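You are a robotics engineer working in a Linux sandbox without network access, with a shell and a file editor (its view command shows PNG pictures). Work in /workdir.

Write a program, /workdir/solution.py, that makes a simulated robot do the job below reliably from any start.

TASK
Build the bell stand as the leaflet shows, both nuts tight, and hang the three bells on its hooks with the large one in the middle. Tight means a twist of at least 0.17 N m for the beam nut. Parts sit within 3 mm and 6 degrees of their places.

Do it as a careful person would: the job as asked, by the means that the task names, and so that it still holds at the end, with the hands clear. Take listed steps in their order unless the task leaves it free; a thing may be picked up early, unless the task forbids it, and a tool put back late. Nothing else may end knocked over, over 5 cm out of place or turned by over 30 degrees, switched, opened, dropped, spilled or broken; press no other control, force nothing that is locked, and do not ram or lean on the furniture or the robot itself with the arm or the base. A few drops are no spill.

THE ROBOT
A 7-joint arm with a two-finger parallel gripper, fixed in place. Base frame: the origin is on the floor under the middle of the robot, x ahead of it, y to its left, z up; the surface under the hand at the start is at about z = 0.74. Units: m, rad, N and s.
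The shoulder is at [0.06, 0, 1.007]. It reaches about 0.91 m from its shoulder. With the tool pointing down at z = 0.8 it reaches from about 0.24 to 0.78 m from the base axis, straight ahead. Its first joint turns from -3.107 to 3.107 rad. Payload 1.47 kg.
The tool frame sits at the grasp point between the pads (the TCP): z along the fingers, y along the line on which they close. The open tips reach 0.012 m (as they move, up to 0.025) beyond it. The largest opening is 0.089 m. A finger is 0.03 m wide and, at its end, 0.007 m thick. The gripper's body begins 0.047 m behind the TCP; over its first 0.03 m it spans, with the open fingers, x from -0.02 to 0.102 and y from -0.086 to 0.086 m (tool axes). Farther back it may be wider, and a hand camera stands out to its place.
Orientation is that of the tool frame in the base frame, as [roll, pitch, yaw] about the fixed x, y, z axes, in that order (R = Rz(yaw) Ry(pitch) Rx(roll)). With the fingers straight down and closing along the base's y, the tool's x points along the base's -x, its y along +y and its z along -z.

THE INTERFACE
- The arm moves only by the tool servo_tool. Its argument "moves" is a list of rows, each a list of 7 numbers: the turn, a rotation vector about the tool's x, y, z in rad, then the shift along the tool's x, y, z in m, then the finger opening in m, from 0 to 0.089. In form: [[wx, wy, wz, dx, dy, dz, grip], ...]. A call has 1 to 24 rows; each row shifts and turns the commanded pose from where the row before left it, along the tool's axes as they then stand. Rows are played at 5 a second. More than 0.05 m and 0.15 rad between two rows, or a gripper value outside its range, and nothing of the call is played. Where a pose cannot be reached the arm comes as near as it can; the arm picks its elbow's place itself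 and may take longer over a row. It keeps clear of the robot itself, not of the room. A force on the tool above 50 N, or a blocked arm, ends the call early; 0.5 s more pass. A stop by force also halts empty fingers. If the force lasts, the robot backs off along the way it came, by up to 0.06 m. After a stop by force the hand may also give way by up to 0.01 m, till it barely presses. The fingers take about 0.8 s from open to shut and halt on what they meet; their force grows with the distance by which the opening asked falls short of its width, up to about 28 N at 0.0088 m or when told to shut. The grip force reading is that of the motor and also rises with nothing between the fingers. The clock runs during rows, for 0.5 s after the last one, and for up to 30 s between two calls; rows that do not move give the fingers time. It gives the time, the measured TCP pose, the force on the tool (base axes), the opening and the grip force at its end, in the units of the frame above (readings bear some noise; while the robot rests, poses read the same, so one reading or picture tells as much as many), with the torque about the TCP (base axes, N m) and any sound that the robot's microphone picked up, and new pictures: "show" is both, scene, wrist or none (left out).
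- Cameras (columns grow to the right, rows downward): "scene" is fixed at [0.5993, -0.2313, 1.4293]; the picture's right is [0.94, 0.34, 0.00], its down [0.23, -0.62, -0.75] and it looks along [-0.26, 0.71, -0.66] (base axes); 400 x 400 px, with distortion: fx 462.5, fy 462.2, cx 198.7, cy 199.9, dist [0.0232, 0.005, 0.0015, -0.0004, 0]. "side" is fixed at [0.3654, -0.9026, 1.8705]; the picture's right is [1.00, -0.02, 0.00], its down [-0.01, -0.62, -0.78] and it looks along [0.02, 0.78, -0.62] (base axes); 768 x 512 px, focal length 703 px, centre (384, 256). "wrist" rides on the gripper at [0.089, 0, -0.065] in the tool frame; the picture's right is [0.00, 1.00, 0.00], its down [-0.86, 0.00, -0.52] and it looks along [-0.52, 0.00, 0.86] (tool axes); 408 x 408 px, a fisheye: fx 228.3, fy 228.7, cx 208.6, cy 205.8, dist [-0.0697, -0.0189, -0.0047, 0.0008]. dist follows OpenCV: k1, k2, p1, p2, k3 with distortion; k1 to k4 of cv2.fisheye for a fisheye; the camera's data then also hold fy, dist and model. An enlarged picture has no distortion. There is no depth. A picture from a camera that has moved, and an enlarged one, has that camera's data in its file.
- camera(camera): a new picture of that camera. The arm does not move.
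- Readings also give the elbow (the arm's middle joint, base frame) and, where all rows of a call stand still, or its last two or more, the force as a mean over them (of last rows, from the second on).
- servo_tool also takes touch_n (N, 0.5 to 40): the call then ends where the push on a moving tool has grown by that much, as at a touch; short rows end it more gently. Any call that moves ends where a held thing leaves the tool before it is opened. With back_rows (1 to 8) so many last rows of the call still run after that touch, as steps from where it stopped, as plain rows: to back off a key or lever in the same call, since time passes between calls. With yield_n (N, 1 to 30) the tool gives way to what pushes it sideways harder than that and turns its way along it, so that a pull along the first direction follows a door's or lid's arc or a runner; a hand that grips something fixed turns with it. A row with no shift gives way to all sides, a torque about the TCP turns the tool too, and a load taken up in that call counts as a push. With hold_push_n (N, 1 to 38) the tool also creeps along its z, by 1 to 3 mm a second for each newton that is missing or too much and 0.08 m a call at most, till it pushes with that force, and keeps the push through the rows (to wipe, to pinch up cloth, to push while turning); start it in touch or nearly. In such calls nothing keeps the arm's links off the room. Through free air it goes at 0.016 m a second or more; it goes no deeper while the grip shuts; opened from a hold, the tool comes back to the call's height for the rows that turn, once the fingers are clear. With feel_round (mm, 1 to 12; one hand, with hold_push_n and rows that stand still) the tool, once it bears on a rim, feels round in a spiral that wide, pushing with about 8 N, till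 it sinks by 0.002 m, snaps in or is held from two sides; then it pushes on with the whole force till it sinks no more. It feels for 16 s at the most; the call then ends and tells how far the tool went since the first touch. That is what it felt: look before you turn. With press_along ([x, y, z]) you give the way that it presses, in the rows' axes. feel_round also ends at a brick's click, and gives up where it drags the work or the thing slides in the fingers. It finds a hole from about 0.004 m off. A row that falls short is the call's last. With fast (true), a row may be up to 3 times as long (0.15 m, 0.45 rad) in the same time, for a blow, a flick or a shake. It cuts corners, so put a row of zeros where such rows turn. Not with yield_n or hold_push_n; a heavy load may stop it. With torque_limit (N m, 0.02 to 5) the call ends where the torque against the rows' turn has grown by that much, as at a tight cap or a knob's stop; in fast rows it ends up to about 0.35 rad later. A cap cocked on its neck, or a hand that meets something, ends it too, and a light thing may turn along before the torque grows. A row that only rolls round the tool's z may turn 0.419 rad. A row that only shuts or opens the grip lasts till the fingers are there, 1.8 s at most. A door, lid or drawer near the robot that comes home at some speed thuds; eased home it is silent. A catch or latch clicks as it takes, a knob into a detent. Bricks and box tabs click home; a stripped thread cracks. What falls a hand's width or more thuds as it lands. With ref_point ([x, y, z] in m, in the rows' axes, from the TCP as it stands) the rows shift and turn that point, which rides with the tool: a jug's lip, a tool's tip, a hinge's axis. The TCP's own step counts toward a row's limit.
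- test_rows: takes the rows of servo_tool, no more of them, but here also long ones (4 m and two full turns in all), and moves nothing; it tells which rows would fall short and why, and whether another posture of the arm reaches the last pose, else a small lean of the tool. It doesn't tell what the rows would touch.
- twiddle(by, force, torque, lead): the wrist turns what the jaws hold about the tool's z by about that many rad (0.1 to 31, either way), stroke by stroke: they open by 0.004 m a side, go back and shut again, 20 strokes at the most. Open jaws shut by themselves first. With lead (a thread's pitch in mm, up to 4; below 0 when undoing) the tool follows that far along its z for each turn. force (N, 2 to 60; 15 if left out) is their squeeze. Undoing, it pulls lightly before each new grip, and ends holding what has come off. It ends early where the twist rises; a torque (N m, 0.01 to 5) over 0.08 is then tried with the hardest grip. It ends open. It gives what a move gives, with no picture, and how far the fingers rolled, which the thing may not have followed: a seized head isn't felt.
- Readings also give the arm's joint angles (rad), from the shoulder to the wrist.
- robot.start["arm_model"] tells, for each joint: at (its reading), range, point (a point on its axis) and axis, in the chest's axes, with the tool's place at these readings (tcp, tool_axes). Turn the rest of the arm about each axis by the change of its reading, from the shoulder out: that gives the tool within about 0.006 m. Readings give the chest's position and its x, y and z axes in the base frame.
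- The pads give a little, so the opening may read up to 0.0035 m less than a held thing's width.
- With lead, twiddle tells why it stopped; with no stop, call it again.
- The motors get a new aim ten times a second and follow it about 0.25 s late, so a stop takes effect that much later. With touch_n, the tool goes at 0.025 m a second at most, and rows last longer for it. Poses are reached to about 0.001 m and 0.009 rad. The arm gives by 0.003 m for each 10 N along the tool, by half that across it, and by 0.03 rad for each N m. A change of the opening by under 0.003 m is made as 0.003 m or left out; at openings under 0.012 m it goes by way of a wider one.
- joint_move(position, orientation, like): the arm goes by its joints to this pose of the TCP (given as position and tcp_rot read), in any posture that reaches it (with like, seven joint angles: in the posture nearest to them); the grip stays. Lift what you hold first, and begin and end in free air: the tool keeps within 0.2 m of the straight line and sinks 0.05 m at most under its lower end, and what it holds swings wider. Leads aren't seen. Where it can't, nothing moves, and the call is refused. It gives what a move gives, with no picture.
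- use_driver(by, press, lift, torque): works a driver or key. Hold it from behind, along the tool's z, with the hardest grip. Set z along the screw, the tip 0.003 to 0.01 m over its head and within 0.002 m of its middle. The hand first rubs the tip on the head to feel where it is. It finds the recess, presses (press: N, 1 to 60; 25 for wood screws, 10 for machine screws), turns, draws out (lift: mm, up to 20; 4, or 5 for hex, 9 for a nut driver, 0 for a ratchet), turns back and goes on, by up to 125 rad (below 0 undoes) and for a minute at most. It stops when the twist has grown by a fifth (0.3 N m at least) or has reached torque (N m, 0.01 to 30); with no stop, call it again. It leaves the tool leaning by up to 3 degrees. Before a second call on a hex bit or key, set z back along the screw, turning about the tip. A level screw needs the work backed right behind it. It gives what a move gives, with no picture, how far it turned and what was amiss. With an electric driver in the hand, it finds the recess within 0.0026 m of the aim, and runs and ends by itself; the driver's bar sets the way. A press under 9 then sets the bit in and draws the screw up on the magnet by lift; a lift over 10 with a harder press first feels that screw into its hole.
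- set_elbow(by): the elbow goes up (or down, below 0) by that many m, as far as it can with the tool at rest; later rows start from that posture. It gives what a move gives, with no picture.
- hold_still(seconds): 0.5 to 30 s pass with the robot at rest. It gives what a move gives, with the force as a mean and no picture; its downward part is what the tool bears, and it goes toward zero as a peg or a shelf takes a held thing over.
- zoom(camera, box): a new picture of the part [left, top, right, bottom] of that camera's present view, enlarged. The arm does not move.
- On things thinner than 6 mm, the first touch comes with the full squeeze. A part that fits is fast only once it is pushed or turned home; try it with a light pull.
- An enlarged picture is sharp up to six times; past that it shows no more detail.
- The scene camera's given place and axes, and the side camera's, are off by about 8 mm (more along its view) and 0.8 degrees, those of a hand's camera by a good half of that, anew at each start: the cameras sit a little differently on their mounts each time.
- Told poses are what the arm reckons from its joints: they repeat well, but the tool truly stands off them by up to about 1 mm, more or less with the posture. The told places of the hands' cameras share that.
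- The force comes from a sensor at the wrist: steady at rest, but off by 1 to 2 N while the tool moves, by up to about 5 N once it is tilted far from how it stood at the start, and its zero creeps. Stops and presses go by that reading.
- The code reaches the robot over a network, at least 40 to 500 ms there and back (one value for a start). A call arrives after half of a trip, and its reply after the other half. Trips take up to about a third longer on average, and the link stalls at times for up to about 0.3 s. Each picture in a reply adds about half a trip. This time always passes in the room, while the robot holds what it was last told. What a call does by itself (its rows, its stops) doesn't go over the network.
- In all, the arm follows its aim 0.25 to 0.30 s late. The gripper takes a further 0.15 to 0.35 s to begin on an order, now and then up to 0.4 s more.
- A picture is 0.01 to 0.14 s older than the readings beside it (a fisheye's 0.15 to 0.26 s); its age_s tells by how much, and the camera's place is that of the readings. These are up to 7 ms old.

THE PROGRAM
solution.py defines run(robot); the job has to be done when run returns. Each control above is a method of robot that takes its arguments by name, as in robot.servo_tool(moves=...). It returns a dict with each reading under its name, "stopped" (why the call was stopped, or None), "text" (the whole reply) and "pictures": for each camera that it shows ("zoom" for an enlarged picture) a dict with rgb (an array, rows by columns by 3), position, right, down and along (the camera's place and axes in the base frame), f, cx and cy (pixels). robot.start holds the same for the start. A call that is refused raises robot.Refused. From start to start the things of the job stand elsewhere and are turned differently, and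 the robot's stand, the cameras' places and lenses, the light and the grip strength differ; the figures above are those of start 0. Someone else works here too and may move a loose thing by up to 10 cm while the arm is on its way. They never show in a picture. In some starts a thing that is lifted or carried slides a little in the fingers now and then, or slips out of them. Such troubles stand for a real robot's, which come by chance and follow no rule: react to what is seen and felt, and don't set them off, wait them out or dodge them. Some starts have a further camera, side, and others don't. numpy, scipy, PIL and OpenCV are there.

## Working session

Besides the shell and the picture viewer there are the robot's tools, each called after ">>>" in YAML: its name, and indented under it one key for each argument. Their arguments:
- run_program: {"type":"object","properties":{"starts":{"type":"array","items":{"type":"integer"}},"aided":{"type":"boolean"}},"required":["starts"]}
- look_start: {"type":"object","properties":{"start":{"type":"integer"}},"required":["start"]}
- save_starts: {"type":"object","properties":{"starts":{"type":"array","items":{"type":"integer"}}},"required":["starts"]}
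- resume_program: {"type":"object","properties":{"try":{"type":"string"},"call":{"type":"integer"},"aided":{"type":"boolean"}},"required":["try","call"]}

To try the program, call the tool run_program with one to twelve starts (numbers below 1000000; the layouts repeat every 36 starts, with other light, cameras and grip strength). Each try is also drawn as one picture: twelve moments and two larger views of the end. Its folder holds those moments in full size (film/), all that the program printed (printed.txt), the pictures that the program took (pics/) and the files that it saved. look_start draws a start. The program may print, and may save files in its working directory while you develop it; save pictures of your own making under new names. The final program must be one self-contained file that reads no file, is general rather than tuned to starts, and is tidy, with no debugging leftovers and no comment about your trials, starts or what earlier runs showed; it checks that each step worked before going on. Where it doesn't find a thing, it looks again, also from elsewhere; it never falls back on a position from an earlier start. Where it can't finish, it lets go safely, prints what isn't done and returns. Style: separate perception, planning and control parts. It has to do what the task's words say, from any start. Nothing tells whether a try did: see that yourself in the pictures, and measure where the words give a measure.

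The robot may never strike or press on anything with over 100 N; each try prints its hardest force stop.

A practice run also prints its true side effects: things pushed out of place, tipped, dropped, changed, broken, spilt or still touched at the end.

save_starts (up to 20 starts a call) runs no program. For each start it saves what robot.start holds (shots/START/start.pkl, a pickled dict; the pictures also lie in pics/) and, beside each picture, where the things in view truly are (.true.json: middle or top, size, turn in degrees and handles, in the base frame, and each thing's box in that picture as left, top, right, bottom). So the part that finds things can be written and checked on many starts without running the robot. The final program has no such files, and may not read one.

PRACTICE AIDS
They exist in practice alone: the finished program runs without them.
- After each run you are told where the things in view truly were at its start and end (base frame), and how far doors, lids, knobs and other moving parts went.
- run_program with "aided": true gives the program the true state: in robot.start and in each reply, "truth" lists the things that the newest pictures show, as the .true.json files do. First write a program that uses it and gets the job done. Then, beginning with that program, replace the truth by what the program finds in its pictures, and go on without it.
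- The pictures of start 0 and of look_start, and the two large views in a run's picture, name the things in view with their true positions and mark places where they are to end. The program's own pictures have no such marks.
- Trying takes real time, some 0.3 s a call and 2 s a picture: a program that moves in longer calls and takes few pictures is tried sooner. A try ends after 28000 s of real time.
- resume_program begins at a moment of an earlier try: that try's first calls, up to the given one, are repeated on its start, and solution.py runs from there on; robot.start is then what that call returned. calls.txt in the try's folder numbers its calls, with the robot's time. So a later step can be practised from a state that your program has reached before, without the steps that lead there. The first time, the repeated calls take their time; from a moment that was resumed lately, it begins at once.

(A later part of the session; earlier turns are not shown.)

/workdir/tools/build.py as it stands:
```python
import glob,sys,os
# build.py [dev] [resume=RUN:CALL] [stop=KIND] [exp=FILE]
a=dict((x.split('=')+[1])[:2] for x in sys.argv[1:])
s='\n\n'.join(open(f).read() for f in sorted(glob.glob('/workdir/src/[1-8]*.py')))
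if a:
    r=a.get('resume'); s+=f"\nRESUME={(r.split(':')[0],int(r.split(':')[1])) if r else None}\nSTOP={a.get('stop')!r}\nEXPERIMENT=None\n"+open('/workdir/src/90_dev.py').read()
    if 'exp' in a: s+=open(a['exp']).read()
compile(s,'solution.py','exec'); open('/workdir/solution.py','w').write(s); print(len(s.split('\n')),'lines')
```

```bash
cd /workdir && sed -n 1,310p src/40_planning.py
```

```text
# ======================================================================================
# Planning
# ======================================================================================

Grasp = namedtuple("Grasp", "grip width opening cost drag")  # grip: the part in the tool frame
Move = namedtuple("Move", "grasp goal seat cost")  # with no seat, the goal is on the table
Nudge = namedtuple("Nudge", "tool way pressing")  # where the shut fingers start, and how they go on

BACK_OFF = shift(-0.07 * Z)  # from a grasp to where the hand comes in from and leaves to
LIFT = shift(0.02 * Z)
TRAVEL_ROOM = 15 * MM
CAMERA = np.array([0.089, 0, -0.065])
# From so many degrees of tip a part rights itself when it is let go.
SAFE_TIP = {"pillar": 0, "beam": 36, "nut": 12, "small bell": 24, "large bell": 24}
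NUT_OPENING, RING_OPENING = 39 * MM, 40 * MM
NUT_GRIP = shift((fingertip(25 * MM) + 2.5 * MM) * Z) @ spin(np.pi * Y)  # upright, on the tool's axis


def in_steps(postures):
    """The postures after the first, with more between them where a joint has far to go."""
    longest = np.array([1.2, 1, 1, 1, 1.6, 1.6, 2.4])
    return [posture for a, b in zip(postures, postures[1:])
            for posture in np.linspace(a, b, int((np.abs(b - a) / longest).max()) + 2)[1:]]


def box_gap(points, boxes):
    """The least distance between points and boxes, up to 5 cm; below 0, how deep one is inside."""
    points = points[((points > boxes.min((0, 1)) - 0.05) & (points < boxes.max((0, 1)) + 0.05)).all(1)]
    outside = np.maximum(boxes[:, 0] - points[:, None], points[:, None] - boxes[:, 1])
    gap = np.sqrt((outside.clip(0) ** 2).sum(2).min(initial=0.05 ** 2))
    return gap if gap > 0 else outside.max(2).min()


def table_room(tools, opening, table):
    """For each tool pose, the room to spare between the hand and the table."""
    heights = tools[:, 2, :3] @ hand_points(opening)[:128].T + tools[:, 2, 3:] - table
    return np.minimum(heights[:, :16].min(1) - 1 * MM, heights[:, 96:].min(1) - 5 * MM)


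MAP_CELL, MAP_HALF = 5 * MM, 220
MAP = np.moveaxis(np.mgrid[-MAP_HALF:MAP_HALF + 1, -MAP_HALF:MAP_HALF + 1, :1][..., 0], 0, -1) * MAP_CELL


def map_cells(points):
    """The indices of points in a map of the table."""
    cells = np.round(points[..., :2] / MAP_CELL).astype(int).clip(-MAP_HALF, MAP_HALF) + MAP_HALF
    return cells[..., 0], cells[..., 1]


class Room:
    """How much room the robot and its load have, beyond the least gap that each thing needs."""

    def __init__(self, scene, arm, without=None):
        self.arm, self.table, self.leaflet = arm, scene.table, leaflet_solid(scene.leaflet)
        self.leaflet_pose, self.wall, self.ground = scene.leaflet, inverse(scene.wall)[0], scene.ground
        self.stand, self.loose = (
            cKDTree(np.vstack([part.points for part in group if part is not without] + [-Z]))
            for group in (scene.stand(), scene.loose()))

    def heights(self):
        """A map of how high things stand over the table."""
        local = apply(inverse(self.leaflet_pose), MAP)
        under = (np.abs(local[..., 1]) < LEAFLET_WIDTH / 2) & (local[..., 0] < LEAFLET_DEPTH)
        heights = under * np.clip(local[..., 0] / LEAFLET_LEAN, 0, 1) * LEAFLET_HEIGHT
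        points = np.vstack([self.stand.data, self.loose.data])
        np.maximum.at(heights, map_cells(points), points[:, 2] - self.table)
        return np.where(MAP @ self.wall[:3] + self.wall[3] > 0, 1.0, heights)

    def inland(self):
        """A map of how far the table is known to reach round each point."""
        return 0.02 - self.ground.distance(MAP + self.table * Z)

    def free_map(self):
        free = (self.inland > 0) & (self.heights < 1 * MM)
        inside, outside = (cv2.distanceTransform(np.uint8(mask), cv2.DIST_L2, 5) for mask in (free, ~free))
        return (inside - outside) * MAP_CELL

    def free_round(self, points):
        """How far the bare table reaches round each point; below 0, how far off it is."""
        return self.free_map[map_cells(points)]

    def fixtures(self, points, radii=0.0):
        to_wall = -(points @ self.wall[:3] + self.wall[3])
        return (np.minimum(self.leaflet.distance(points), to_wall) - radii).min() - 6 * MM

    def for_load(self, points, seating=False):
        trees = [self.loose] if seating else [self.loose, self.stand]
        gap = min(tree.query(points, distance_upper_bound=0.05)[0].min() for tree in trees)
        return min(gap - 4 * MM, self.fixtures(points))

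    def along(self, tools, joints, opening, load=None, seating=False, least=-2 * MM):
        """The least room at some tool poses, or the first that is under least.

        The load is points in the tool frame.
        """
        room = table_room(tools, opening, self.table).min()
        if room < least:
            return room
        room, boxes = 0.03, hand_boxes(opening)
        spheres, radii = self.arm.links(joints)
        for tool, centres in zip(tools, spheres):
            room = min(room, self.fixtures(apply(tool, hand_points(opening))),
                       self.fixtures(centres, radii), (centres[:, 2] - radii).min() - self.table)
            for tree, gap in ((self.stand, 1 * MM), (self.loose, 3 * MM)):
                room = min(room, box_gap(apply(inverse(tool), tree.data), boxes) - gap,
                           (tree.query(centres, distance_upper_bound=0.12)[0] - radii).min() - gap)
            if load is not None:
                room = min(room, self.for_load(apply(tool, load), seating))
            if room < least:
                break
        return room

    def through(self, stops, opening, load=None, seating=False):
        """The least room on straight ways through some tool poses; below 0 if out of reach."""
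        tools = np.array(list(straight_way(stops, 15 * MM, 0.12)))
        joints, strain = self.arm.solve(tools)
        if not np.isfinite(strain).all() or np.abs(np.diff(joints, axis=0)).max(initial=0) > 0.5:
            return -1.0
        return self.along(tools, joints, opening, load, seating)


def pad_on(point, bearing, lean, width, depth, aside=0.0):
    """The tool with a point between its pads, so deep behind their tips and aside along x."""
    return hand_pose(point, bearing, lean) @ shift([-aside, 0, depth - fingertip(width)])


def standing_grasps(part):
    """(tool, width, cost, drag) for a part that stands on its foot."""
    kind, yaw = part.kind, azimuth(part.pose[:3, 0])
    all_round, both_ways = np.arange(0, 360, 15) * DEG, (yaw, yaw + np.pi)
    if kind == "pillar":
        head = apply(part.pose, 0.101 * Z)
        for bearing, lean in itertools.product(all_round, np.array([0, 15, 30, 45]) * DEG):
            yield pad_on(head, bearing, lean, 19 * MM, 25 * MM), 19 * MM, 2 * lean, False
    elif kind == "nut":
        for bearing in all_round:
            yield hand_pose(part.pose[:3, 3], bearing) @ shift(-NUT_GRIP[:3, 3]), 25 * MM, 0, False
        for bearing, lean in itertools.product(all_round, np.array([25, 45]) * DEG):
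            tool = hand_pose(part.pose[:3, 3], bearing, lean)
            yield rest_tips(tool, 25 * MM, part.bottom), 25 * MM, 2, False
    elif kind in BELLS:
        ring, depth = apply(part.pose, RING_HEIGHT[kind] * Z), (14 if kind == BELLS[0] else 10) * MM
        for bearing, lean in itertools.product(both_ways, np.array([-20, -10, 10, 20, 35]) * DEG):
            tool = pad_on(ring, bearing + np.pi / 2, lean, 26 * MM, depth, 2 * MM * np.sign(lean))
            yield tool, 26 * MM, 2 * abs(lean), False
    elif kind == "beam":
        for bearing, lean in itertools.product(both_ways, np.array([0, 15, 30, 45, 55]) * DEG):
            tool = rest_tips(hand_pose(part.pose[:3, 3], bearing, lean), 4 * MM, part.pose[2, 3] + 10.5 * MM)
            yield tool, 4 * MM, 3 * lean, False
            for x in (-85 * MM, 85 * MM):
                tool = hand_pose(apply(part.pose, x * X), bearing, lean)
                yield rest_tips(tool, 18 * MM, part.bottom), 18 * MM, 1 + lean, True
            for x in (-HOOK_SPACING, 0, HOOK_SPACING):
                tool = hand_pose(apply(part.pose, [x, -35 * MM, 0]), bearing + np.pi / 2, lean)
                yield rest_tips(tool, 5 * MM, part.bottom), 5 * MM, 2 + lean + 10 * abs(x), True


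def rest_tips(tool, width, floor):
    """Shift a tool so that its pads are over where its TCP was, their tips just above a floor."""
    tips = np.array([(x, 0, fingertip(width)) for x in (-15 * MM, 15 * MM)]) @ tool[:3, :3].T
    low = tips[tips[:, 2].argmin()]
    anchor = tips.mean(0) + min(1, 2.5 * np.hypot(*tool[:2, 2])) * (low - tips.mean(0))
    return shift([-anchor[0], -anchor[1], floor + 1.5 * MM - tool[2, 3] - low[2]]) @ tool


def between_pads(points, tool, width, rim=0.0):
    """The tool's y of those points that the pads would close on, leaving out a rim of the pads."""
    x, y, z = apply(inverse(tool), points).T
    return y[(np.abs(x) < 15 * MM - rim) & (np.abs(y) < OPEN / 2) & (z < fingertip(width) - rim)]


WAISTS = {"pillar": [(0, 45, 21), (0, 68, 19), (0, 22, 21), (0, 95, 19)],  # y, z and width
          "beam": [(-22, 3, 5)], "nut": [(0, 11, 25)],
          "small bell": [(0, 18, 29)], "large bell": [(0, 22, 38)]}


def lying_grasps(part):
    """(tool, width, cost, drag) for a part on its side: across a waist or a hook, or end to end."""
    axis, points = part.pose[:3, 2], part.points
    toward_foot = azimuth(-axis)
    for rank, (y, z, width) in enumerate(np.array(WAISTS[part.kind]) * MM):
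        waist, tip = apply(part.pose, [0, y, z]), fingertip(width)
        floor = max(part.bottom, waist[2] - width / 2 - 3 * MM)
        for way, lean in itertools.product((0, np.pi), np.array([-30, -15, 0, 15, 30, 45, 60]) * DEG):
            tool = rest_tips(hand_pose(waist, toward_foot + way, lean), width, floor)
            corners = apply(inverse(part.pose) @ tool, [(x * MM, 0, tip) for x in (-15, 15)])
            if tool[:3, 2] @ axis < -0.1 and part.kind != "beam":  # keep the fingertips off its foot
                tool = shift(max(2 * MM - corners[:, 2].min(), 0) * unit(axis * (1, 1, 0))) @ tool
            for along in np.outer([0, 3, 6, 9], MM * unit(axis * (1, 1, 0))):  # and off its flare
                moved = shift(along) @ tool
                if (apply(inverse(moved), [waist, waist + 5.5 * MM * axis])[:, 2].min() < tip - 2 * MM
                        and np.ptp(between_pads(points, moved, width, -1 * MM)) < width + 4 * MM):
                    yield moved, width + 2 * MM * along.any(), 1.5 * rank + abs(lean), False
                    break
    if part.kind == "nut":
        for way, skew, lean in itertools.product((-90, 90), (0, -20, 20), (0, 20, 35, 50)):
            tool = hand_pose(part.centre, toward_foot + (way + skew) * DEG, lean * DEG)
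            yield rest_tips(tool, 34 * MM, part.bottom), 34 * MM, 2 + (lean + 4 * abs(skew)) * DEG, True


def rough_grasps(part):
    """(tool, width, cost, drag) round the middle of a part from any side, to get it into the open."""
    points, leans = part.points, np.array([-32, -18, 0, 20, 40, 55, 68]) * DEG
    middle = apply(part.pose, part.shape.points.mean(0))
    for bearing, lean, rise in itertools.product(np.arange(0, 360, 15) * DEG, leans, (0, 12 * MM)):
        tool = hand_pose(middle + 4 * MM * np.sin(lean) * heading(bearing), bearing, lean)
        lowered = rest_tips(tool, 0.03, part.bottom + rise)
        whole, inner = (between_pads(points, lowered, 0.03, rim) for rim in (0, 3 * MM))
        if len(inner) and np.ptp(inner) > (width := np.ptp(whole)) - 2 * MM and width < 0.07:
            tool = rest_tips(tool @ shift((whole.min() + width / 2) * Y), width, part.bottom + rise)
            yield from ((tool, width, 60 * width + abs(lean) + drag, drag) for drag in (False, True))


def pushes(part, way):
    """Nudges with a fingertip behind a part, the hand upright, leaning or on its side."""
    points, ahead, boxes = part.points[::3], unit(way), hand_boxes(0.0)
    middle, tips = points.mean(0), box_corners(boxes[[0, 5]]).reshape(-1, 3)
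    tips = tips[tips[:, 2] > fingertip(0) - 1 * MM]
    attitudes = [spin(lean * DEG * Y) for lean in (0, -30, 30, 60)]
    attitudes += [spin(lean * DEG * Y) @ spin(roll * DEG * Z) for lean in (35, 55) for roll in (90, -90)]
    for turn, attitude, rise in itertools.product(range(0, 360, 30), attitudes, (0, 12 * MM)):
        tool = hand_pose(middle, azimuth(way) + turn * DEG) @ attitude
        corners = apply(tool, tips)
        lowest = corners[corners[:, 2] < corners[:, 2].min() + 1 * MM].mean(0)
        tool = shift([*(middle - lowest)[:2], part.bottom + rise + 3 * MM - lowest[2]]) @ tool
        swept = apply(inverse(tool), points + np.arange(60, 0, -3)[:, None, None] * MM * ahead)
        gaps = np.maximum(boxes[[0, 5], 0].min(0) - swept, swept - boxes[[1, 6], 1].max(0)).max(2).min(1)
        behind = 60 * MM - 3 * MM * np.argmax(gaps < 3 * MM) + 3 * MM
        tool = shift(-behind * ahead) @ tool
        if gaps.min() < -2 * MM and box_gap(apply(inverse(tool), points), boxes) > 2 * MM:
            yield Nudge(tool, way + 3 * MM * ahead, False)


def rolls(part, way):
    """Nudges that roll a lying part under the fingertips, which it crosses at half their speed."""
    distance, axis = np.linalg.norm(way), part.pose[:3, 2]
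    if part.upright or distance > 0.021 or abs(axis @ way) > 0.1 * distance:
        return
    for along, turn in itertools.product(np.array([0, -0.3, 0.3]) * part.shape.radius, (0, np.pi)):
        tool = hand_pose(part.centre + along * axis - (distance - 11 * MM) * unit(way), azimuth(way) + turn)
        under = np.abs(apply(inverse(tool), part.points)[:, :2]) < (15 * MM, 7 * MM)
        tool[2, 3] = part.points[under.all(1), 2].max(initial=0) + fingertip(0)
        yield Nudge(tool, 2 * way, True)


class Planner:
    """Finds the moves that bring a part to its seat, and ways for the arm between them."""

    def __init__(self, scene, arm):
        self.scene, self.arm = scene, arm
        self.attempt = None  # the tool pose that is being tried
        self.shunned = deque(maxlen=8)  # the latest of those that led nowhere
        self.random = np.random.default_rng(0)

    def shun_attempt(self):
        if self.attempt is not None:
            self.shunned.append(self.attempt)
        self.attempt = None

    def solve(self, tools):
        """Postures and costs for tool poses. One failure makes a pose dearer, two rule it out."""
        postures, strains = self.arm.solve(tools)
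        failures = [sum(near(shunned, tool, 0.02, 20 * DEG) for shunned in self.shunned) for tool in tools]
        return postures, strains + np.take([0, 1.5, np.inf], np.array(failures, int), mode="clip")

    def next_move(self, parts, seats, joints):
        """The part to take next and the first move of its shortest route to a seat, or None."""
        for count in (1, 2, 3):
            found = []
            for part in parts:
                room = Room(self.scene, self.arm, part)
                grasps = self.grasps(part, joints)
                fitting = [seat for seat in seats if seat.kind == part.kind]
                move = self.route(part, grasps, fitting, count, room)
                if move:
                    found.append((part, move))
            if found:
                return min(found, key=lambda entry: entry[1].cost)
        for part in parts:
            grasps = self.grasps(part, joints) + self.grasps(part, joints, rough_grasps)
            if move := self.route(part, grasps, [], 3, Room(self.scene, self.arm, part)):
                return part, move
        return None

    def onward(self, grasp, seats, direct):
        """The best move for the held part as it lies in the hand; if not direct, to the table."""
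        part, room = self.scene.held, Room(self.scene, self.arm)
        for count, ahead in [(1, seats)] * direct + [(2, seats), (3, seats), (2, []), (3, [])]:
            move = self.route(part, [grasp], ahead, count, room)
            if move:
                return move
        raise Trouble(f"no place was found for the {part.kind}")

    def grasps(self, part, joints=None, family=None):
        """The grasps on a part that are in reach, the easiest first."""
        options = list((family or (standing_grasps if part.upright else lying_grasps))(part))
        postures, strains = self.solve([option[0] for option in options])
        if joints is not None:
            strains += 0.4 * np.abs(postures - joints).max(1)
        grasps = [Grasp(inverse(tool) @ part.pose, width, round(width + 14 * MM, 3), cost + strain, drag)
                  for (tool, width, cost, drag), strain in zip(options, strains) if strain < np.inf]
        return sorted(grasps, key=lambda grasp: grasp.cost)

    def route(self, part, grasps, seats, count, room, wanted=4):
        """The first move of a route of so many moves to one of the seats, or None."""
        moves, looks_ahead = [], 60 if wanted > 1 else 6
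        for grasp in grasps:
```

```bash
cd /workdir && sed -n 311,620p src/40_planning.py
```

```text
            if len(moves) == wanted or looks_ahead <= 0 or any(move.cost < grasp.cost for move in moves):
                break
            if count == 1:
                options = self.seat_moves(part, grasp, seats, room)
                if not options:
                    continue
            elif (rest := self.rest_for(part, grasp, count == 2, not seats)) is None:
                continue
            spare = 0.03 if part is self.scene.held else self.pick_room(part, grasp, room)
            if spare < 0:
                continue
            for move in (options if count == 1 else self.table_moves(part, grasp, rest, room))[:30]:
                least = min(spare, self.place_room(part, move, room))
                if least < 0:
                    continue
                cost = move.cost + 1.5 * max(1 - least / (12 * MM), 0)
                if count > 1 and seats:
                    there, looks_ahead = Part(part.kind, self.at_rest(move.goal)), looks_ahead - 1
                    later = self.route(there, self.grasps(there), seats, count - 1, room, 1)
                    if later is None and looks_ahead > 0:
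                        continue
                    if later is None:
                        break
                    cost += later.cost
                moves.append(move._replace(cost=cost))
                break
        return min(moves, key=lambda move: move.cost, default=None)

    def at_rest(self, pose):
        """Where a part settles that is let go on the table."""
        if pose[2, 2] < np.cos(40 * DEG):
            return pose
        return frame(tipped(pose, 0)[:3, :3], [*pose[:2, 3], self.scene.table])

    def ranked(self, grasp, goals, seats, costs):
        """Moves to those goals that are in reach, the cheapest first."""
        costs = grasp.cost + np.array(costs) + self.solve(np.array(goals) @ inverse(grasp.grip))[1]
        return [Move(grasp, goals[k], seats[k], costs[k]) for k in np.argsort(costs) if costs[k] < np.inf]

    def seat_moves(self, part, grasp, seats, room):
        """Moves to the seats, in each way that the part fits them."""
        coaxial = (grasp.grip[2, 2] < -np.cos(4 * DEG) and np.linalg.norm(grasp.grip[:2, 3]) < 3 * MM
                   and grasp.width > 23 * MM)
        from_above, by_crest = grasp.grip[2, 2] < -np.cos(52 * DEG), abs(grasp.grip[1, 1]) > 0.9
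        suits = {"nut": coaxial, "pillar": from_above, "beam": by_crest}.get(part.kind, True)
        if grasp.drag or not suits or not seats:
            return []
        turns = np.arange(0, 360, 15 if part.kind in ("pillar", "nut") else 180) * DEG
        options = [(self.scene.seat_pose(seat) @ spin(turn * Z), seat) for seat in seats for turn in turns]
        goals, seats = zip(*options)
        costs = [self.hook_cost(goal, room) if part.kind == "beam" else 0.0 for goal in goals]
        return self.ranked(grasp, goals, seats, costs)

    def hook_cost(self, beam, room):
        """How hard it will be to get at the hooks of a beam that is put on this way round."""
        stops = [hand_pose(apply(beam, ring + x * X), azimuth(beam[:3, 1]) + way, lean)
                 for x in (-HOOK_SPACING, HOOK_SPACING) for way, lean in ((0, 0.2), (np.pi, -0.2))
                 for ring in RING_PATH[[0, -1]]]
        strains = self.arm.solve(stops)[1]
        cramped = [room.fixtures(apply(stop, hand_points(0.04))) < 0.02 for stop in stops]
        worst = (strains + 3 * np.array(cramped)).reshape(2, 2, 2).max(2).min(1).max()
        return 2 * min(worst, 10) + 0.5 * (beam[:3, 1] @ self.scene.leaflet[:3, 0] < 0)

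    def rest_for(self, part, grasp, stand_up, anyhow):
        """The pose over the origin in which a grasp can set a part down, or None.

        If that has to be done anyhow, it may stay askew or be let go a little above the table.
        """
        start, as_it_is = part.pose, [part.tip]
        if part.tip > 170 * DEG and part is not self.scene.held:  # on its head, it has to be laid down
            tool = start @ inverse(grasp.grip)
            start, as_it_is = spin(-np.sign(tool[2, 0]) * 20 * DEG * tool[:3, 1]) @ start, []
        if grasp.drag:
            tips = as_it_is if part.upright or not stand_up else []
        elif stand_up or part.upright:
            tips = np.arange(0, SAFE_TIP[part.kind] + 1, 12) * DEG
        else:
            tips = [part.shape.tips[1]] + as_it_is * anyhow
        for tip in tips:
            rest = Part(part.kind, tipped(start, tip))
            pose = shift([*-rest.centre[:2], self.scene.table - rest.bottom]) @ rest.pose
            lack = -min(table_room((pose @ inverse(grasp.grip))[None], opening, self.scene.table)[0]
                        for opening in (round(grasp.width, 3), grasp.opening))
            if lack < 0.03 * anyhow:
                return shift(max(lack + 0.1 * MM, 0) * Z) @ pose
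        return None

    def table_moves(self, part, grasp, rest, room):
        """Moves that set a part down on the bare table: for each turn, to a few spots."""
        steps = np.arange(-14, 15) * 0.025
        spots = part.centre * (1, 1, 0) + np.array(list(itertools.product(steps, steps, [0])))
        spots = spots[room.free_round(spots) > 0.02]
        reach = np.linalg.norm((spots - self.arm.shoulder)[:, :2], axis=1)
        spot_costs = (np.linalg.norm((spots - part.centre)[:, :2], axis=1) * (8 if grasp.drag else 3)
                      + 15 * np.maximum(np.abs(reach - 0.53) - 0.11, 0))
        rested = Part(part.kind, rest)
        askew = min(abs(rested.tip - tip) for tip in part.shape.tips[:2])
        rest_cost = (askew > 2 * DEG) * (1 + 2 * askew) + 100 * (rested.bottom - self.scene.table)
        goals, costs = [], []
        for turn in (np.arange(-60, 61, 15) if grasp.drag else np.arange(-180, 180, 30)) * DEG:
            turned = spin(turn * Z) @ rest
            free = room.free_round(spots[:, None] + apply(turned, part.shape.points[::12])).min(1)
            total = np.where(free > 0.014, spot_costs + 2.5 * np.maximum(1 - free / 0.07, 0), np.inf)
            for _ in range(4):
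                if total.min(initial=np.inf) < np.inf:
                    best = total.argmin()
                    goals.append(shift(spots[best]) @ turned)
                    costs.append(total[best] + rest_cost + 0.15 * abs(turn))
                    total += 1.5 * (np.linalg.norm(spots - spots[best], axis=1) < 0.1)
                    total[best] = np.inf
        return self.ranked(grasp, goals, [None] * len(goals), costs) if goals else []

    def pick_room(self, part, grasp, room):
        """The least room while the hand comes in to a grasp and lifts the part."""
        if box_gap(apply(grasp.grip, part.shape.points), hand_boxes(grasp.opening)) < 1 * MM:
            return -1.0
        tool = part.pose @ inverse(grasp.grip)
        return room.through([tool @ BACK_OFF, tool] + ([] if grasp.drag else [LIFT @ tool]), grasp.opening)

    def way_to_goal(self, part, move):
        """The tool's poses on the last stretch of a move."""
        tool = move.goal @ inverse(move.grasp.grip)
        if move.grasp.drag:
            start = shift(1 * MM * Z) @ part.pose @ inverse(move.grasp.grip)
            return [start, shift((start[2, 3] - tool[2, 3]) * Z) @ tool, tool]
        if move.seat:
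            return [shift(offset) @ tool for offset in self.scene.way_in(move.seat)]
        return [LIFT @ tool, tool]

    def place_room(self, part, move, room):
        """The least room while the part goes to its goal and the hand leaves it."""
        grasp, stops = move.grasp, self.way_to_goal(part, move)
        load = apply(grasp.grip, part.shape.points[::3])
        width, least = round(grasp.width, 3), np.inf
        if grasp.drag:  # the part may touch something where it starts
            share = min(0.03 / (np.linalg.norm(stops[1][:3, 3] - stops[0][:3, 3]) + 1e-6), 1)
            start, stops[0] = stops[0], blend(*stops[:2], share)
            least = room.through([start, stops[0]], width)
        least = min(least, room.through(stops, width, load, move.seat is not None))
        if least >= 0:
            least = min(least, room.through([stops[-1], stops[-1] @ BACK_OFF], grasp.opening))
        return least

    def nudge(self, part):
        """How the shut fingers can bring a part further into the open, or None."""
        room, options = Room(self.scene, self.arm, part), []
        points = part.points[::3] + 5 * MM * Z
        least, before = min(room.for_load(points), 0) - 1 * MM, room.free_round(points).mean()
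        for way in map(heading, azimuth(part.pose[:3, 2]) + np.arange(0, 360, 30) * DEG):
            for distance in np.arange(1, 10) * 10 * MM:
                if room.for_load(points + distance * way) < least:
                    break
                gain = min(room.free_round(points + distance * way).mean(), 0.08) - before
                options += [(gain - 0.1 * distance, distance * way)] * bool(gain > 2 * MM)
        for _, way in sorted(options, key=lambda option: -option[0]):
            nudges = [*pushes(part, way), *rolls(part, way)]
            ends = [shift(share * nudge.way) @ nudge.tool for share in (0, 1) for nudge in nudges]
            postures, strains = self.solve(ends) if nudges else ([], np.zeros(0))
            costs = strains.reshape(2, -1).sum(0)
            for k in np.argsort(costs)[:np.isfinite(costs).sum()]:
                stops = np.array(ends[k::len(nudges)])
                if (room.along(stops, postures[k::len(nudges)], 0.0) > 0
                        and room.through([stops[0] @ BACK_OFF, *stops], 0.0) > 0):
                    return nudges[k]
        return None

    def grasp_in_seat(self, part, joints):
        """The tool's pose round the ring of a hanging bell, or in line with a nut on its rod."""
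        room = Room(self.scene, self.arm, part)
        grasps = [grasp for grasp in self.grasps(part, joints)
                  if part.kind in BELLS or grasp.grip[2, 2] < -np.cos(2 * DEG)]
        for least, grasp in itertools.product((0, -2 * MM), grasps):
            if self.pick_room(part, grasp, room) > least:
                return part.pose @ inverse(grasp.grip)
        raise Trouble(f"the {part.seat.name} is out of reach")

    def viewpoints(self, point, distance, joints):
        """Poses high over the table from which the camera looks at a point, the nearest first."""
        scene, room = self.scene, Room(self.scene, self.arm)
        sight = spin(-22 * DEG * Y)[:3, 2]
        tools = np.array([hand_pose(point, bearing * DEG, lean * DEG) @ shift(-distance * sight - CAMERA)
                          for bearing in range(0, 360, 30) for lean in (-12, 5, 22, 40)])
        sights = tools[:, :3, :3] @ sight
        too_low = np.clip(0.15 - table_room(tools, OPEN, scene.table), 0, None)
        tools[:, :3, 3] += sights * (too_low / sights[:, 2])[:, None]
        postures, strains = self.arm.solve(tools)
        costs = strains + np.abs(postures - joints).max(1)
        return [tools[k] for k in np.argsort(costs) if costs[k] < np.inf
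                and all(room.along(tools[[k]], postures[[k]], opening) >= TRAVEL_ROOM
                        for opening in (OPEN, OPEN / 2, 0.0))
                and not room.leaflet.hides(apply(tools[k], CAMERA), point[None])[0]]

    def load(self):
        scene = self.scene
        return apply(scene.grip, scene.held.shape.points[::3]) if scene.held else None

    def low_way(self, start, goal, opening):
        """Tool poses that carry the load low over the table and well inside its edge, or None.

        The hand has made its turn before the last third of the way, where it may have to rise.
        """
        scene, room, load = self.scene, Room(self.scene, self.arm), self.load()
        (first, last), strains = self.arm.solve([start, goal])
        if not np.isfinite(strains).all():
            return None
        shares = np.linspace(0, 1, 40)
        tools = self.arm.forward(first + np.outer(np.minimum(1.5 * shares, 1), last - first))[0]
        centre = apply(scene.grip, scene.held.shape.centre)
        tools[:, :3, 3] = -tools[:, :3, :3] @ centre
        cloud = np.array([apply(tool, np.vstack([load, hand_points(opening)])) for tool in tools])
        foot = cloud[:, :len(load), 2].min(1)
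        wrists = tools[:, :3, 3] - 0.22 * tools[:, :3, 2] - self.arm.shoulder
        relief = cv2.dilate(1.07 * room.heights, cv2.getStructuringElement(cv2.MORPH_ELLIPSE, (7, 7)))
        a, b = apply(start, centre), apply(goal, centre)

        def course(vias):
            route = np.column_stack([np.interp(3 * shares, range(4), [a[k], *vias[:, k], b[k]])
                                     for k in range(3)])
            needs = (relief[map_cells(cloud + route[:, None])] - cloud[..., 2]).max(1)
            route[:, 2] = scene.table + 12 * MM + maximum_filter1d(needs, 3)
            return np.vstack([a, route, b])

        def risk(vias):
            route = course(vias)
            steps, route = np.linalg.norm(np.diff(route, axis=0), axis=1) + 1 * MM, route[1:-1]
            fall = route[:, 2] + foot - scene.table
            edge = np.clip(1 - room.inland[map_cells(route)] / 0.1, 0, None)
            cramped = np.clip(1 - room.free_round(route) / 0.05, 0, None)
            beyond = np.clip(np.abs(np.linalg.norm(route + wrists, axis=1) - 0.49) - 0.19, 0, None)
            return (steps[1:] + steps[:-1]) @ (1 + fall / 0.02 * (1 + 2 * edge + cramped) + 200 * beyond)

        random, vias, options = np.random.default_rng(0), np.linspace(a, b, 4)[1:3], []
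        for spread in (0.0, 0.12, 0.06, 0.03):
            tries = vias + spread * random.normal(size=(100 if spread else 1, 2, 3))
            vias = min([vias, *tries], key=risk)
            options.insert(0, vias)
        for vias in options:
            stops = [start]
            for point, tool in zip(course(vias)[1:-1], tools):
                if not near(stops[-1], shift(point) @ tool, 12 * MM, 0.07):
                    stops.append(shift(point) @ tool)
            stops.append(goal)
            if min(room.through(stops[:2], opening), room.through(stops[1:], opening, load)) > -1 * MM:
                return stops[1:]
        return None

    def escapes(self, joints):
        """Chains of postures that lead from one up and away from the table."""
        tool = self.arm.forward(joints[None])[0][0]
        inward, raised = unit((self.arm.shoulder - tool[:3, 3]) * (1, 1, 0)), []
        for rise in (0.06, 0.12, 0.18):
            postures, strains = self.arm.solve([shift(rise * (Z + slope * inward)) @ tool
                                                for slope in (0, 0.4, 0.8, -0.4)])
            raised += list(postures[strains < np.inf][:1])
        home = self.arm.home_near(joints)
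        chains = [[]] + [[posture] for posture in raised] + [[(joints + home) / 2], [home]]
        return chains + [[posture, home] for posture in raised[-1:]]

    def wriggle(self, joints, is_clear):
        """A chain of postures out of a tight place, by the highest of some random steps that is clear."""
        random, arm, chain = self.random, self.arm, [joints]
        while len(chain) < 8 and not is_clear([chain[-1], arm.home_near(joints)]):
            steps = random.normal(size=(60, 7)) * random.uniform(0.03, 0.25, (60, 1)) * (arm.HIGH > 1)
            tries = np.clip(chain[-1] + steps, arm.LOW, arm.HIGH)
            tries = tries[np.argsort(-table_room(arm.forward(tries)[0], OPEN, self.scene.table))]
            chain.append(next((posture for posture in tries if is_clear([chain[-1], posture])), chain[-1]))
        return chain + [arm.home_near(joints)]

    def path(self, joints, tool, opening):
        """The postures through which joint moves take the tool clear to a pose."""
        postures, strains = self.arm.solve([tool])
        if strains[0] == np.inf:
            raise NoWay("a pose is out of reach")
        room, load, goal = Room(self.scene, self.arm), self.load(), postures[0]

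        def room_at(postures, least=-1.0):
            tools = self.arm.forward(postures)[0]
            sinks = tools[:, 2, 3].min() < tools[[0, -1], 2, 3].min() - 0.03
            return -1.0 if sinks else room.along(tools, postures, opening, load, least=least)

        @functools.lru_cache(None)
        def room_between(a, b):
            count = int(np.abs(np.subtract(a, b)) @ (30, 35, 15, 25, 12, 12, 6)) + 2
            return room_at(np.linspace(a, b, count), min(most, 0))

        def is_clear(stops, need=3 * MM):
            return all(room_between(tuple(a), tuple(b)) >= min(need, most) for a, b in zip(stops, stops[1:]))

        most = min(room_at(joints[None]), room_at(goal[None])) - 2 * MM
        options = sorted(([joints, *out, *back[::-1], goal]
                          for out, back in itertools.product(self.escapes(joints), self.escapes(goal))),
                         key=lambda stops: np.abs(np.diff(stops, axis=0)).sum() + len(stops))
        for need, stops in itertools.product([TRAVEL_ROOM, 8 * MM, 3 * MM], options):
            if is_clear(stops, need):
                return in_steps(stops)
        stops = self.wriggle(joints, is_clear) + self.wriggle(goal, is_clear)[::-1]
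        if not is_clear(stops):
            raise NoWay("no clear path was found")
        return in_steps(stops)
```

```bash
cd /workdir && python3 tools/build.py dev
```

```text
2804 lines
```

>>> run_program:
  starts: [117,118,119,120,121,122,123,124]
  aided: true

```text
start 117: the program ran to its end; ended at 996 s after 409 calls; force stops 0; side effects: none; picture: runs/038_start117/film.png
truly, at the start (base frame, m): bell stand base middle [0.434, 0.06, 0.813], turned 39.0 degrees; hook beam middle [0.628, 0.447, 0.762], turned 143.0 degrees; brass pillar middle [0.38, 0.425, 0.792], turned 66.0 degrees; brass pillar middle [0.507, 0.304, 0.792], turned -38.0 degrees; small bell middle [0.493, -0.176, 0.77], turned -38.0 degrees; large bell middle [0.512, -0.102, 0.775], turned -5.0 degrees; small bell middle [0.369, -0.22, 0.77], turned 32.0 degrees; beam nut middle [0.387, 0.336, 0.752], turned 28.0 degrees; beam nut middle [0.493, 0.238, 0.752], turned -21.0 degrees
truly, at the end (base frame, m): bell stand base middle [0.434, 0.06, 0.813], turned 38.0 degrees; hook beam middle [0.445, 0.048, 0.89], turned 39.0 degrees; brass pillar middle [0.36, 0.001, 0.816], turned -14.0 degrees; brass pillar middle [0.508, 0.119, 0.816], turned 180.0 degrees; small bell middle [0.494, 0.074, 0.847], turned 39.0 degrees; large bell middle [0.451, 0.04, 0.842], turned 38.0 degrees; small bell middle [0.408, 0.006, 0.847], turned 39.0 degrees; beam nut middle [0.508, 0.119, 0.894], turned -114.0 degrees; beam nut middle [0.36, 0.001, 0.894], turned 24.0 degrees; bell stand leaflet middle [0.683, 0.034, 0.873], turned -89.0 degrees
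truly, parts that move: light switch rocker turns from -7 (shut) to 7 (open) degrees: 7 at the start, 7 to 7 on the way, 7 at the end
The stand is built and the bells hang.

start 118: the program ran to its end; ended at 1057 s after 444 calls; force stops 0; side effects: none; picture: runs/038_start118/film.png
truly, at the start (base frame, m): bell stand base middle [0.399, 0.16, 0.813], turned -6.0 degrees; hook beam middle [0.633, 0.383, 0.762], turned 116.0 degrees; brass pillar middle [0.489, 0.332, 0.792], turned -170.0 degrees; brass pillar middle [0.404, 0.359, 0.792], turned -40.0 degrees; small bell middle [0.421, 0.011, 0.77], turned -132.0 degrees; large bell middle [0.349, -0.29, 0.775], turned -162.0 degrees; small bell middle [0.5, 0.003, 0.77], turned 35.0 degrees; beam nut middle [0.289, -0.097, 0.752], turned -158.0 degrees; beam nut middle [0.497, 0.392, 0.752], turned 91.0 degrees; bell stand leaflet middle [0.646, 0.001, 0.873], turned -89.0 degrees
truly, at the end (base frame, m): bell stand base middle [0.398, 0.16, 0.813], turned -6.0 degrees; hook beam middle [0.401, 0.176, 0.89], turned 174.0 degrees; brass pillar middle [0.493, 0.15, 0.816], turned -26.0 degrees; brass pillar middle [0.304, 0.17, 0.816], turned 178.0 degrees; small bell middle [0.347, 0.193, 0.847], turned -6.0 degrees; large bell middle [0.402, 0.186, 0.842], turned -6.0 degrees; small bell middle [0.456, 0.179, 0.847], turned -6.0 degrees; beam nut middle [0.304, 0.17, 0.894], turned -10.0 degrees; beam nut middle [0.493, 0.15, 0.894], turned -114.0 degrees
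The stand is built and the bells hang.

start 119: the program ran to its end; ended at 1132 s after 422 calls; force stops 0; side effects: none; picture: runs/038_start119/film.png
truly, at the start (base frame, m): bell stand base middle [0.367, 0.467, 0.813], turned -133.0 degrees; hook beam middle [0.209, 0.79, 0.762], turned -34.0 degrees; brass pillar middle [0.138, 0.694, 0.792], turned -172.0 degrees; brass pillar middle [0.334, 0.598, 0.792], turned 140.0 degrees; small bell middle [0.505, 0.24, 0.77], turned -151.0 degrees; large bell middle [0.575, 0.322, 0.775], turned 95.0 degrees; small bell middle [0.419, 0.348, 0.77], turned 33.0 degrees; beam nut middle [0.257, 0.626, 0.752], turned 4.0 degrees; beam nut middle [0.326, 0.794, 0.752], turned -26.0 degrees; bell stand leaflet middle [0.57, 0.628, 0.873], turned -45.0 degrees
truly, at the end (base frame, m): bell stand base middle [0.366, 0.467, 0.813], turned -133.0 degrees; hook beam middle [0.354, 0.477, 0.89], turned -133.0 degrees; brass pillar middle [0.431, 0.537, 0.816], turned 158.0 degrees; brass pillar middle [0.302, 0.397, 0.816], turned 83.0 degrees; small bell middle [0.383, 0.525, 0.847], turned -133.0 degrees; large bell middle [0.347, 0.484, 0.842], turned 47.0 degrees; small bell middle [0.309, 0.444, 0.847], turned 47.0 degrees; beam nut middle [0.302, 0.397, 0.894], turned 132.0 degrees; beam nut middle [0.431, 0.536, 0.894], turned 120.0 degrees
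The stand is built and the bells hang.

start 120: the program ran to its end; ended at 1516 s after 753 calls; force stops 0; side effects: none; picture: runs/038_start120/film.png
truly, at the start (base frame, m): bell stand base middle [0.507, 0.186, 0.813], turned 166.0 degrees; hook beam middle [0.666, 0.586, 0.762], turned -122.0 degrees; brass pillar middle [0.434, 0.574, 0.792], turned 125.0 degrees; brass pillar middle [0.376, 0.338, 0.792], turned 159.0 degrees; small bell middle [0.507, 0.042, 0.77], turned 57.0 degrees; large bell middle [0.465, -0.07, 0.775], turned -128.0 degrees; small bell middle [0.581, -0.063, 0.77], turned -15.0 degrees; beam nut middle [0.601, 0.296, 0.752], turned -107.0 degrees; beam nut middle [0.398, 0.442, 0.752], turned -64.0 degrees
truly, at the end (base frame, m): bell stand base middle [0.507, 0.186, 0.813], turned 166.0 degrees; hook beam middle [0.51, 0.202, 0.89], turned 166.0 degrees; brass pillar middle [0.599, 0.162, 0.816], turned -159.0 degrees; brass pillar middle [0.414, 0.209, 0.816], turned 34.0 degrees; small bell middle [0.459, 0.225, 0.847], turned 166.0 degrees; large bell middle [0.513, 0.213, 0.842], turned -14.0 degrees; small bell middle [0.566, 0.199, 0.847], turned -15.0 degrees; beam nut middle [0.415, 0.209, 0.894], turned 66.0 degrees; beam nut middle [0.599, 0.162, 0.894], turned 29.0 degrees; bell stand leaflet middle [0.744, 0.11, 0.873], turned -90.0 degrees
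[200] stopped in row 9: the held thing left the to
[230] ex nut 0.93 [89, -105, 10] 124
[485] stopped in row 7: the held thing left the to
[518] ex nut 0.96 [46, -238, 10] 123
[551] the nut has left the hand.
[583] ex nut 0.96 [48, -237, 12] 92
The stand is built and the bells hang.

start 121: the program ran to its end; ended at 299 s after 166 calls; force stops 0; side effects: none; picture: runs/038_start121/film.png
truly, at the start (base frame, m): bell stand base middle [0.255, 0.555, 0.813], turned 127.0 degrees; hook beam middle [0.117, 0.79, 0.762], turned 153.0 degrees; brass pillar middle [0.128, 0.502, 0.792], turned 22.0 degrees; brass pillar middle [0.045, 0.535, 0.792], turned 41.0 degrees; small bell middle [0.252, 0.362, 0.77], turned -90.0 degrees; large bell middle [0.469, 0.343, 0.775], turned 154.0 degrees; small bell middle [0.204, 0.439, 0.77], turned 94.0 degrees; beam nut middle [0.029, 0.724, 0.752], turned 128.0 degrees; beam nut middle [0.075, 0.621, 0.752], turned 2.0 degrees
truly, at the end (base frame, m): bell stand base middle [0.255, 0.555, 0.813], turned 127.0 degrees; hook beam middle [0.185, 0.844, 0.762], turned 154.0 degrees; brass pillar middle [0.312, 0.479, 0.816], turned 60.0 degrees; brass pillar middle [0.197, 0.63, 0.816], turned 49.0 degrees; small bell middle [0.252, 0.362, 0.77], turned -90.0 degrees; large bell middle [0.469, 0.343, 0.775], turned 154.0 degrees; small bell middle [0.204, 0.439, 0.77], turned 94.0 degrees; beam nut middle [0.029, 0.724, 0.752], turned 128.0 degrees; beam nut middle [0.075, 0.621, 0.752], turned 2.0 degrees; bell stand leaflet middle [0.448, 0.604, 0.873], turned -45.0 degrees
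truly, parts that move: light switch rocker turns from -7 (shut) to 7 (open) degrees: 7 at the start, 7 to 7 on the way, 7 at the end
nudge None
[122] no way was found to move the beam.
[135] ex beam 0.96 [271, -120, 22] 0
nudge ([13.0, -30.0, 0.0], False)
[142] the fingers met something on their way in.
[165] ex beam 0.95 [271, -120, 22] 0
nudge None
[165] no way was found to move the beam.
Not done: the beam, the first nut, the second nut, the large bell, the first small bell, the second small bell.

start 122: the program ran to its end; ended at 1121 s after 438 calls; force stops 0; side effects: none; picture: runs/038_start122/film.png
truly, at the start (base frame, m): bell stand base middle [0.376, 0.456, 0.813], turned -44.0 degrees; hook beam middle [0.2, 0.649, 0.762], turned -45.0 degrees; brass pillar middle [0.295, 0.634, 0.792], turned -52.0 degrees; brass pillar middle [-0.016, 0.629, 0.792], turned 21.0 degrees; small bell middle [0.319, 0.342, 0.77], turned 117.0 degrees; large bell middle [0.383, 0.287, 0.775], turned 164.0 degrees; small bell middle [0.473, 0.313, 0.77], turned 72.0 degrees; beam nut middle [0.176, 0.507, 0.752], turned -55.0 degrees; beam nut middle [0.025, 0.58, 0.752], turned -132.0 degrees; bell stand leaflet middle [0.554, 0.498, 0.873], turned -45.0 degrees
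truly, at the end (base frame, m): bell stand base middle [0.375, 0.456, 0.813], turned -44.0 degrees; hook beam middle [0.365, 0.445, 0.89], turned -44.0 degrees; brass pillar middle [0.307, 0.522, 0.816], turned -21.0 degrees; brass pillar middle [0.444, 0.391, 0.816], turned -6.0 degrees; small bell middle [0.317, 0.476, 0.847], turned 136.0 degrees; large bell middle [0.358, 0.438, 0.842], turned 136.0 degrees; small bell middle [0.397, 0.399, 0.847], turned -44.0 degrees; beam nut middle [0.444, 0.391, 0.894], turned 46.0 degrees; beam nut middle [0.307, 0.522, 0.894], turned -73.0 degrees; bell stand leaflet middle [0.554, 0.498, 0.873], turned -45.0 degrees
[251] ex nut 0.98 [339, 154, 12] 91
[285] the fingers missed the nut.
The stand is built and the bells hang.

start 123: the program ran to its end; ended at 1220 s after 464 calls; force stops 0; side effects: none; picture: runs/038_start123/film.png
truly, at the start (base frame, m): bell stand base middle [0.251, 0.391, 0.813], turned -171.0 degrees; hook beam middle [0.192, 0.792, 0.762], turned 124.0 degrees; brass pillar middle [0.02, 0.578, 0.792], turned -129.0 degrees; brass pillar middle [0.05, 0.465, 0.792], turned 42.0 degrees; small bell middle [0.16, 0.516, 0.77], turned -91.0 degrees; large bell middle [0.37, 0.266, 0.775], turned -114.0 degrees; small bell middle [0.436, 0.316, 0.77], turned 156.0 degrees; beam nut middle [0.201, 0.647, 0.752], turned -14.0 degrees; beam nut middle [0.083, 0.542, 0.752], turned -23.0 degrees
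truly, at the end (base frame, m): bell stand base middle [0.251, 0.39, 0.813], turned -171.0 degrees; hook beam middle [0.249, 0.405, 0.89], turned -171.0 degrees; brass pillar middle [0.345, 0.404, 0.816], turned 85.0 degrees; brass pillar middle [0.157, 0.376, 0.816], turned 111.0 degrees; small bell middle [0.193, 0.407, 0.847], turned -171.0 degrees; large bell middle [0.248, 0.416, 0.842], turned 8.0 degrees; small bell middle [0.302, 0.425, 0.847], turned 9.0 degrees; beam nut middle [0.345, 0.404, 0.894], turned -120.0 degrees; beam nut middle [0.158, 0.375, 0.894], turned -118.0 degrees
truly, parts that move: light switch rocker turns from -7 (shut) to 7 (open) degrees: 7 at the start, 7 to 7 on the way, 7 at the end
[285] stopped in row 6: the held thing left the to
[317] ex nut 0.9 [-46, 193, 17] 0
The stand is built and the bells hang.

start 124: the program ran to its end; ended at 1058 s after 417 calls; force stops 0; side effects: none; picture: runs/038_start124/film.png
truly, at the start (base frame, m): bell stand base middle [0.459, 0.272, 0.813], turned 87.0 degrees; hook beam middle [0.59, 0.568, 0.762], turned 99.0 degrees; brass pillar middle [0.373, 0.626, 0.792], turned -20.0 degrees; brass pillar middle [0.376, 0.428, 0.792], turned -130.0 degrees; small bell middle [0.458, 0.036, 0.77], turned 8.0 degrees; large bell middle [0.36, -0.004, 0.775], turned 86.0 degrees; small bell middle [0.328, 0.171, 0.77], turned 108.0 degrees; beam nut middle [0.6, 0.339, 0.752], turned -30.0 degrees; beam nut middle [0.294, 0.467, 0.752], turned -65.0 degrees; bell stand leaflet middle [0.635, 0.07, 0.873], turned -87.0 degrees
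truly, at the end (base frame, m): bell stand base middle [0.459, 0.272, 0.813], turned 87.0 degrees; hook beam middle [0.443, 0.272, 0.89], turned -93.0 degrees; brass pillar middle [0.464, 0.367, 0.816], turned -157.0 degrees; brass pillar middle [0.454, 0.177, 0.816], turned -13.0 degrees; small bell middle [0.435, 0.328, 0.847], turned 87.0 degrees; large bell middle [0.434, 0.273, 0.842], turned -92.0 degrees; small bell middle [0.43, 0.218, 0.847], turned 87.0 degrees; beam nut middle [0.464, 0.367, 0.894], turned 129.0 degrees; beam nut middle [0.454, 0.177, 0.894], turned 56.0 degrees; bell stand leaflet middle [0.635, 0.07, 0.873], turned -87.0 degrees
The stand is built and the bells hang.
```

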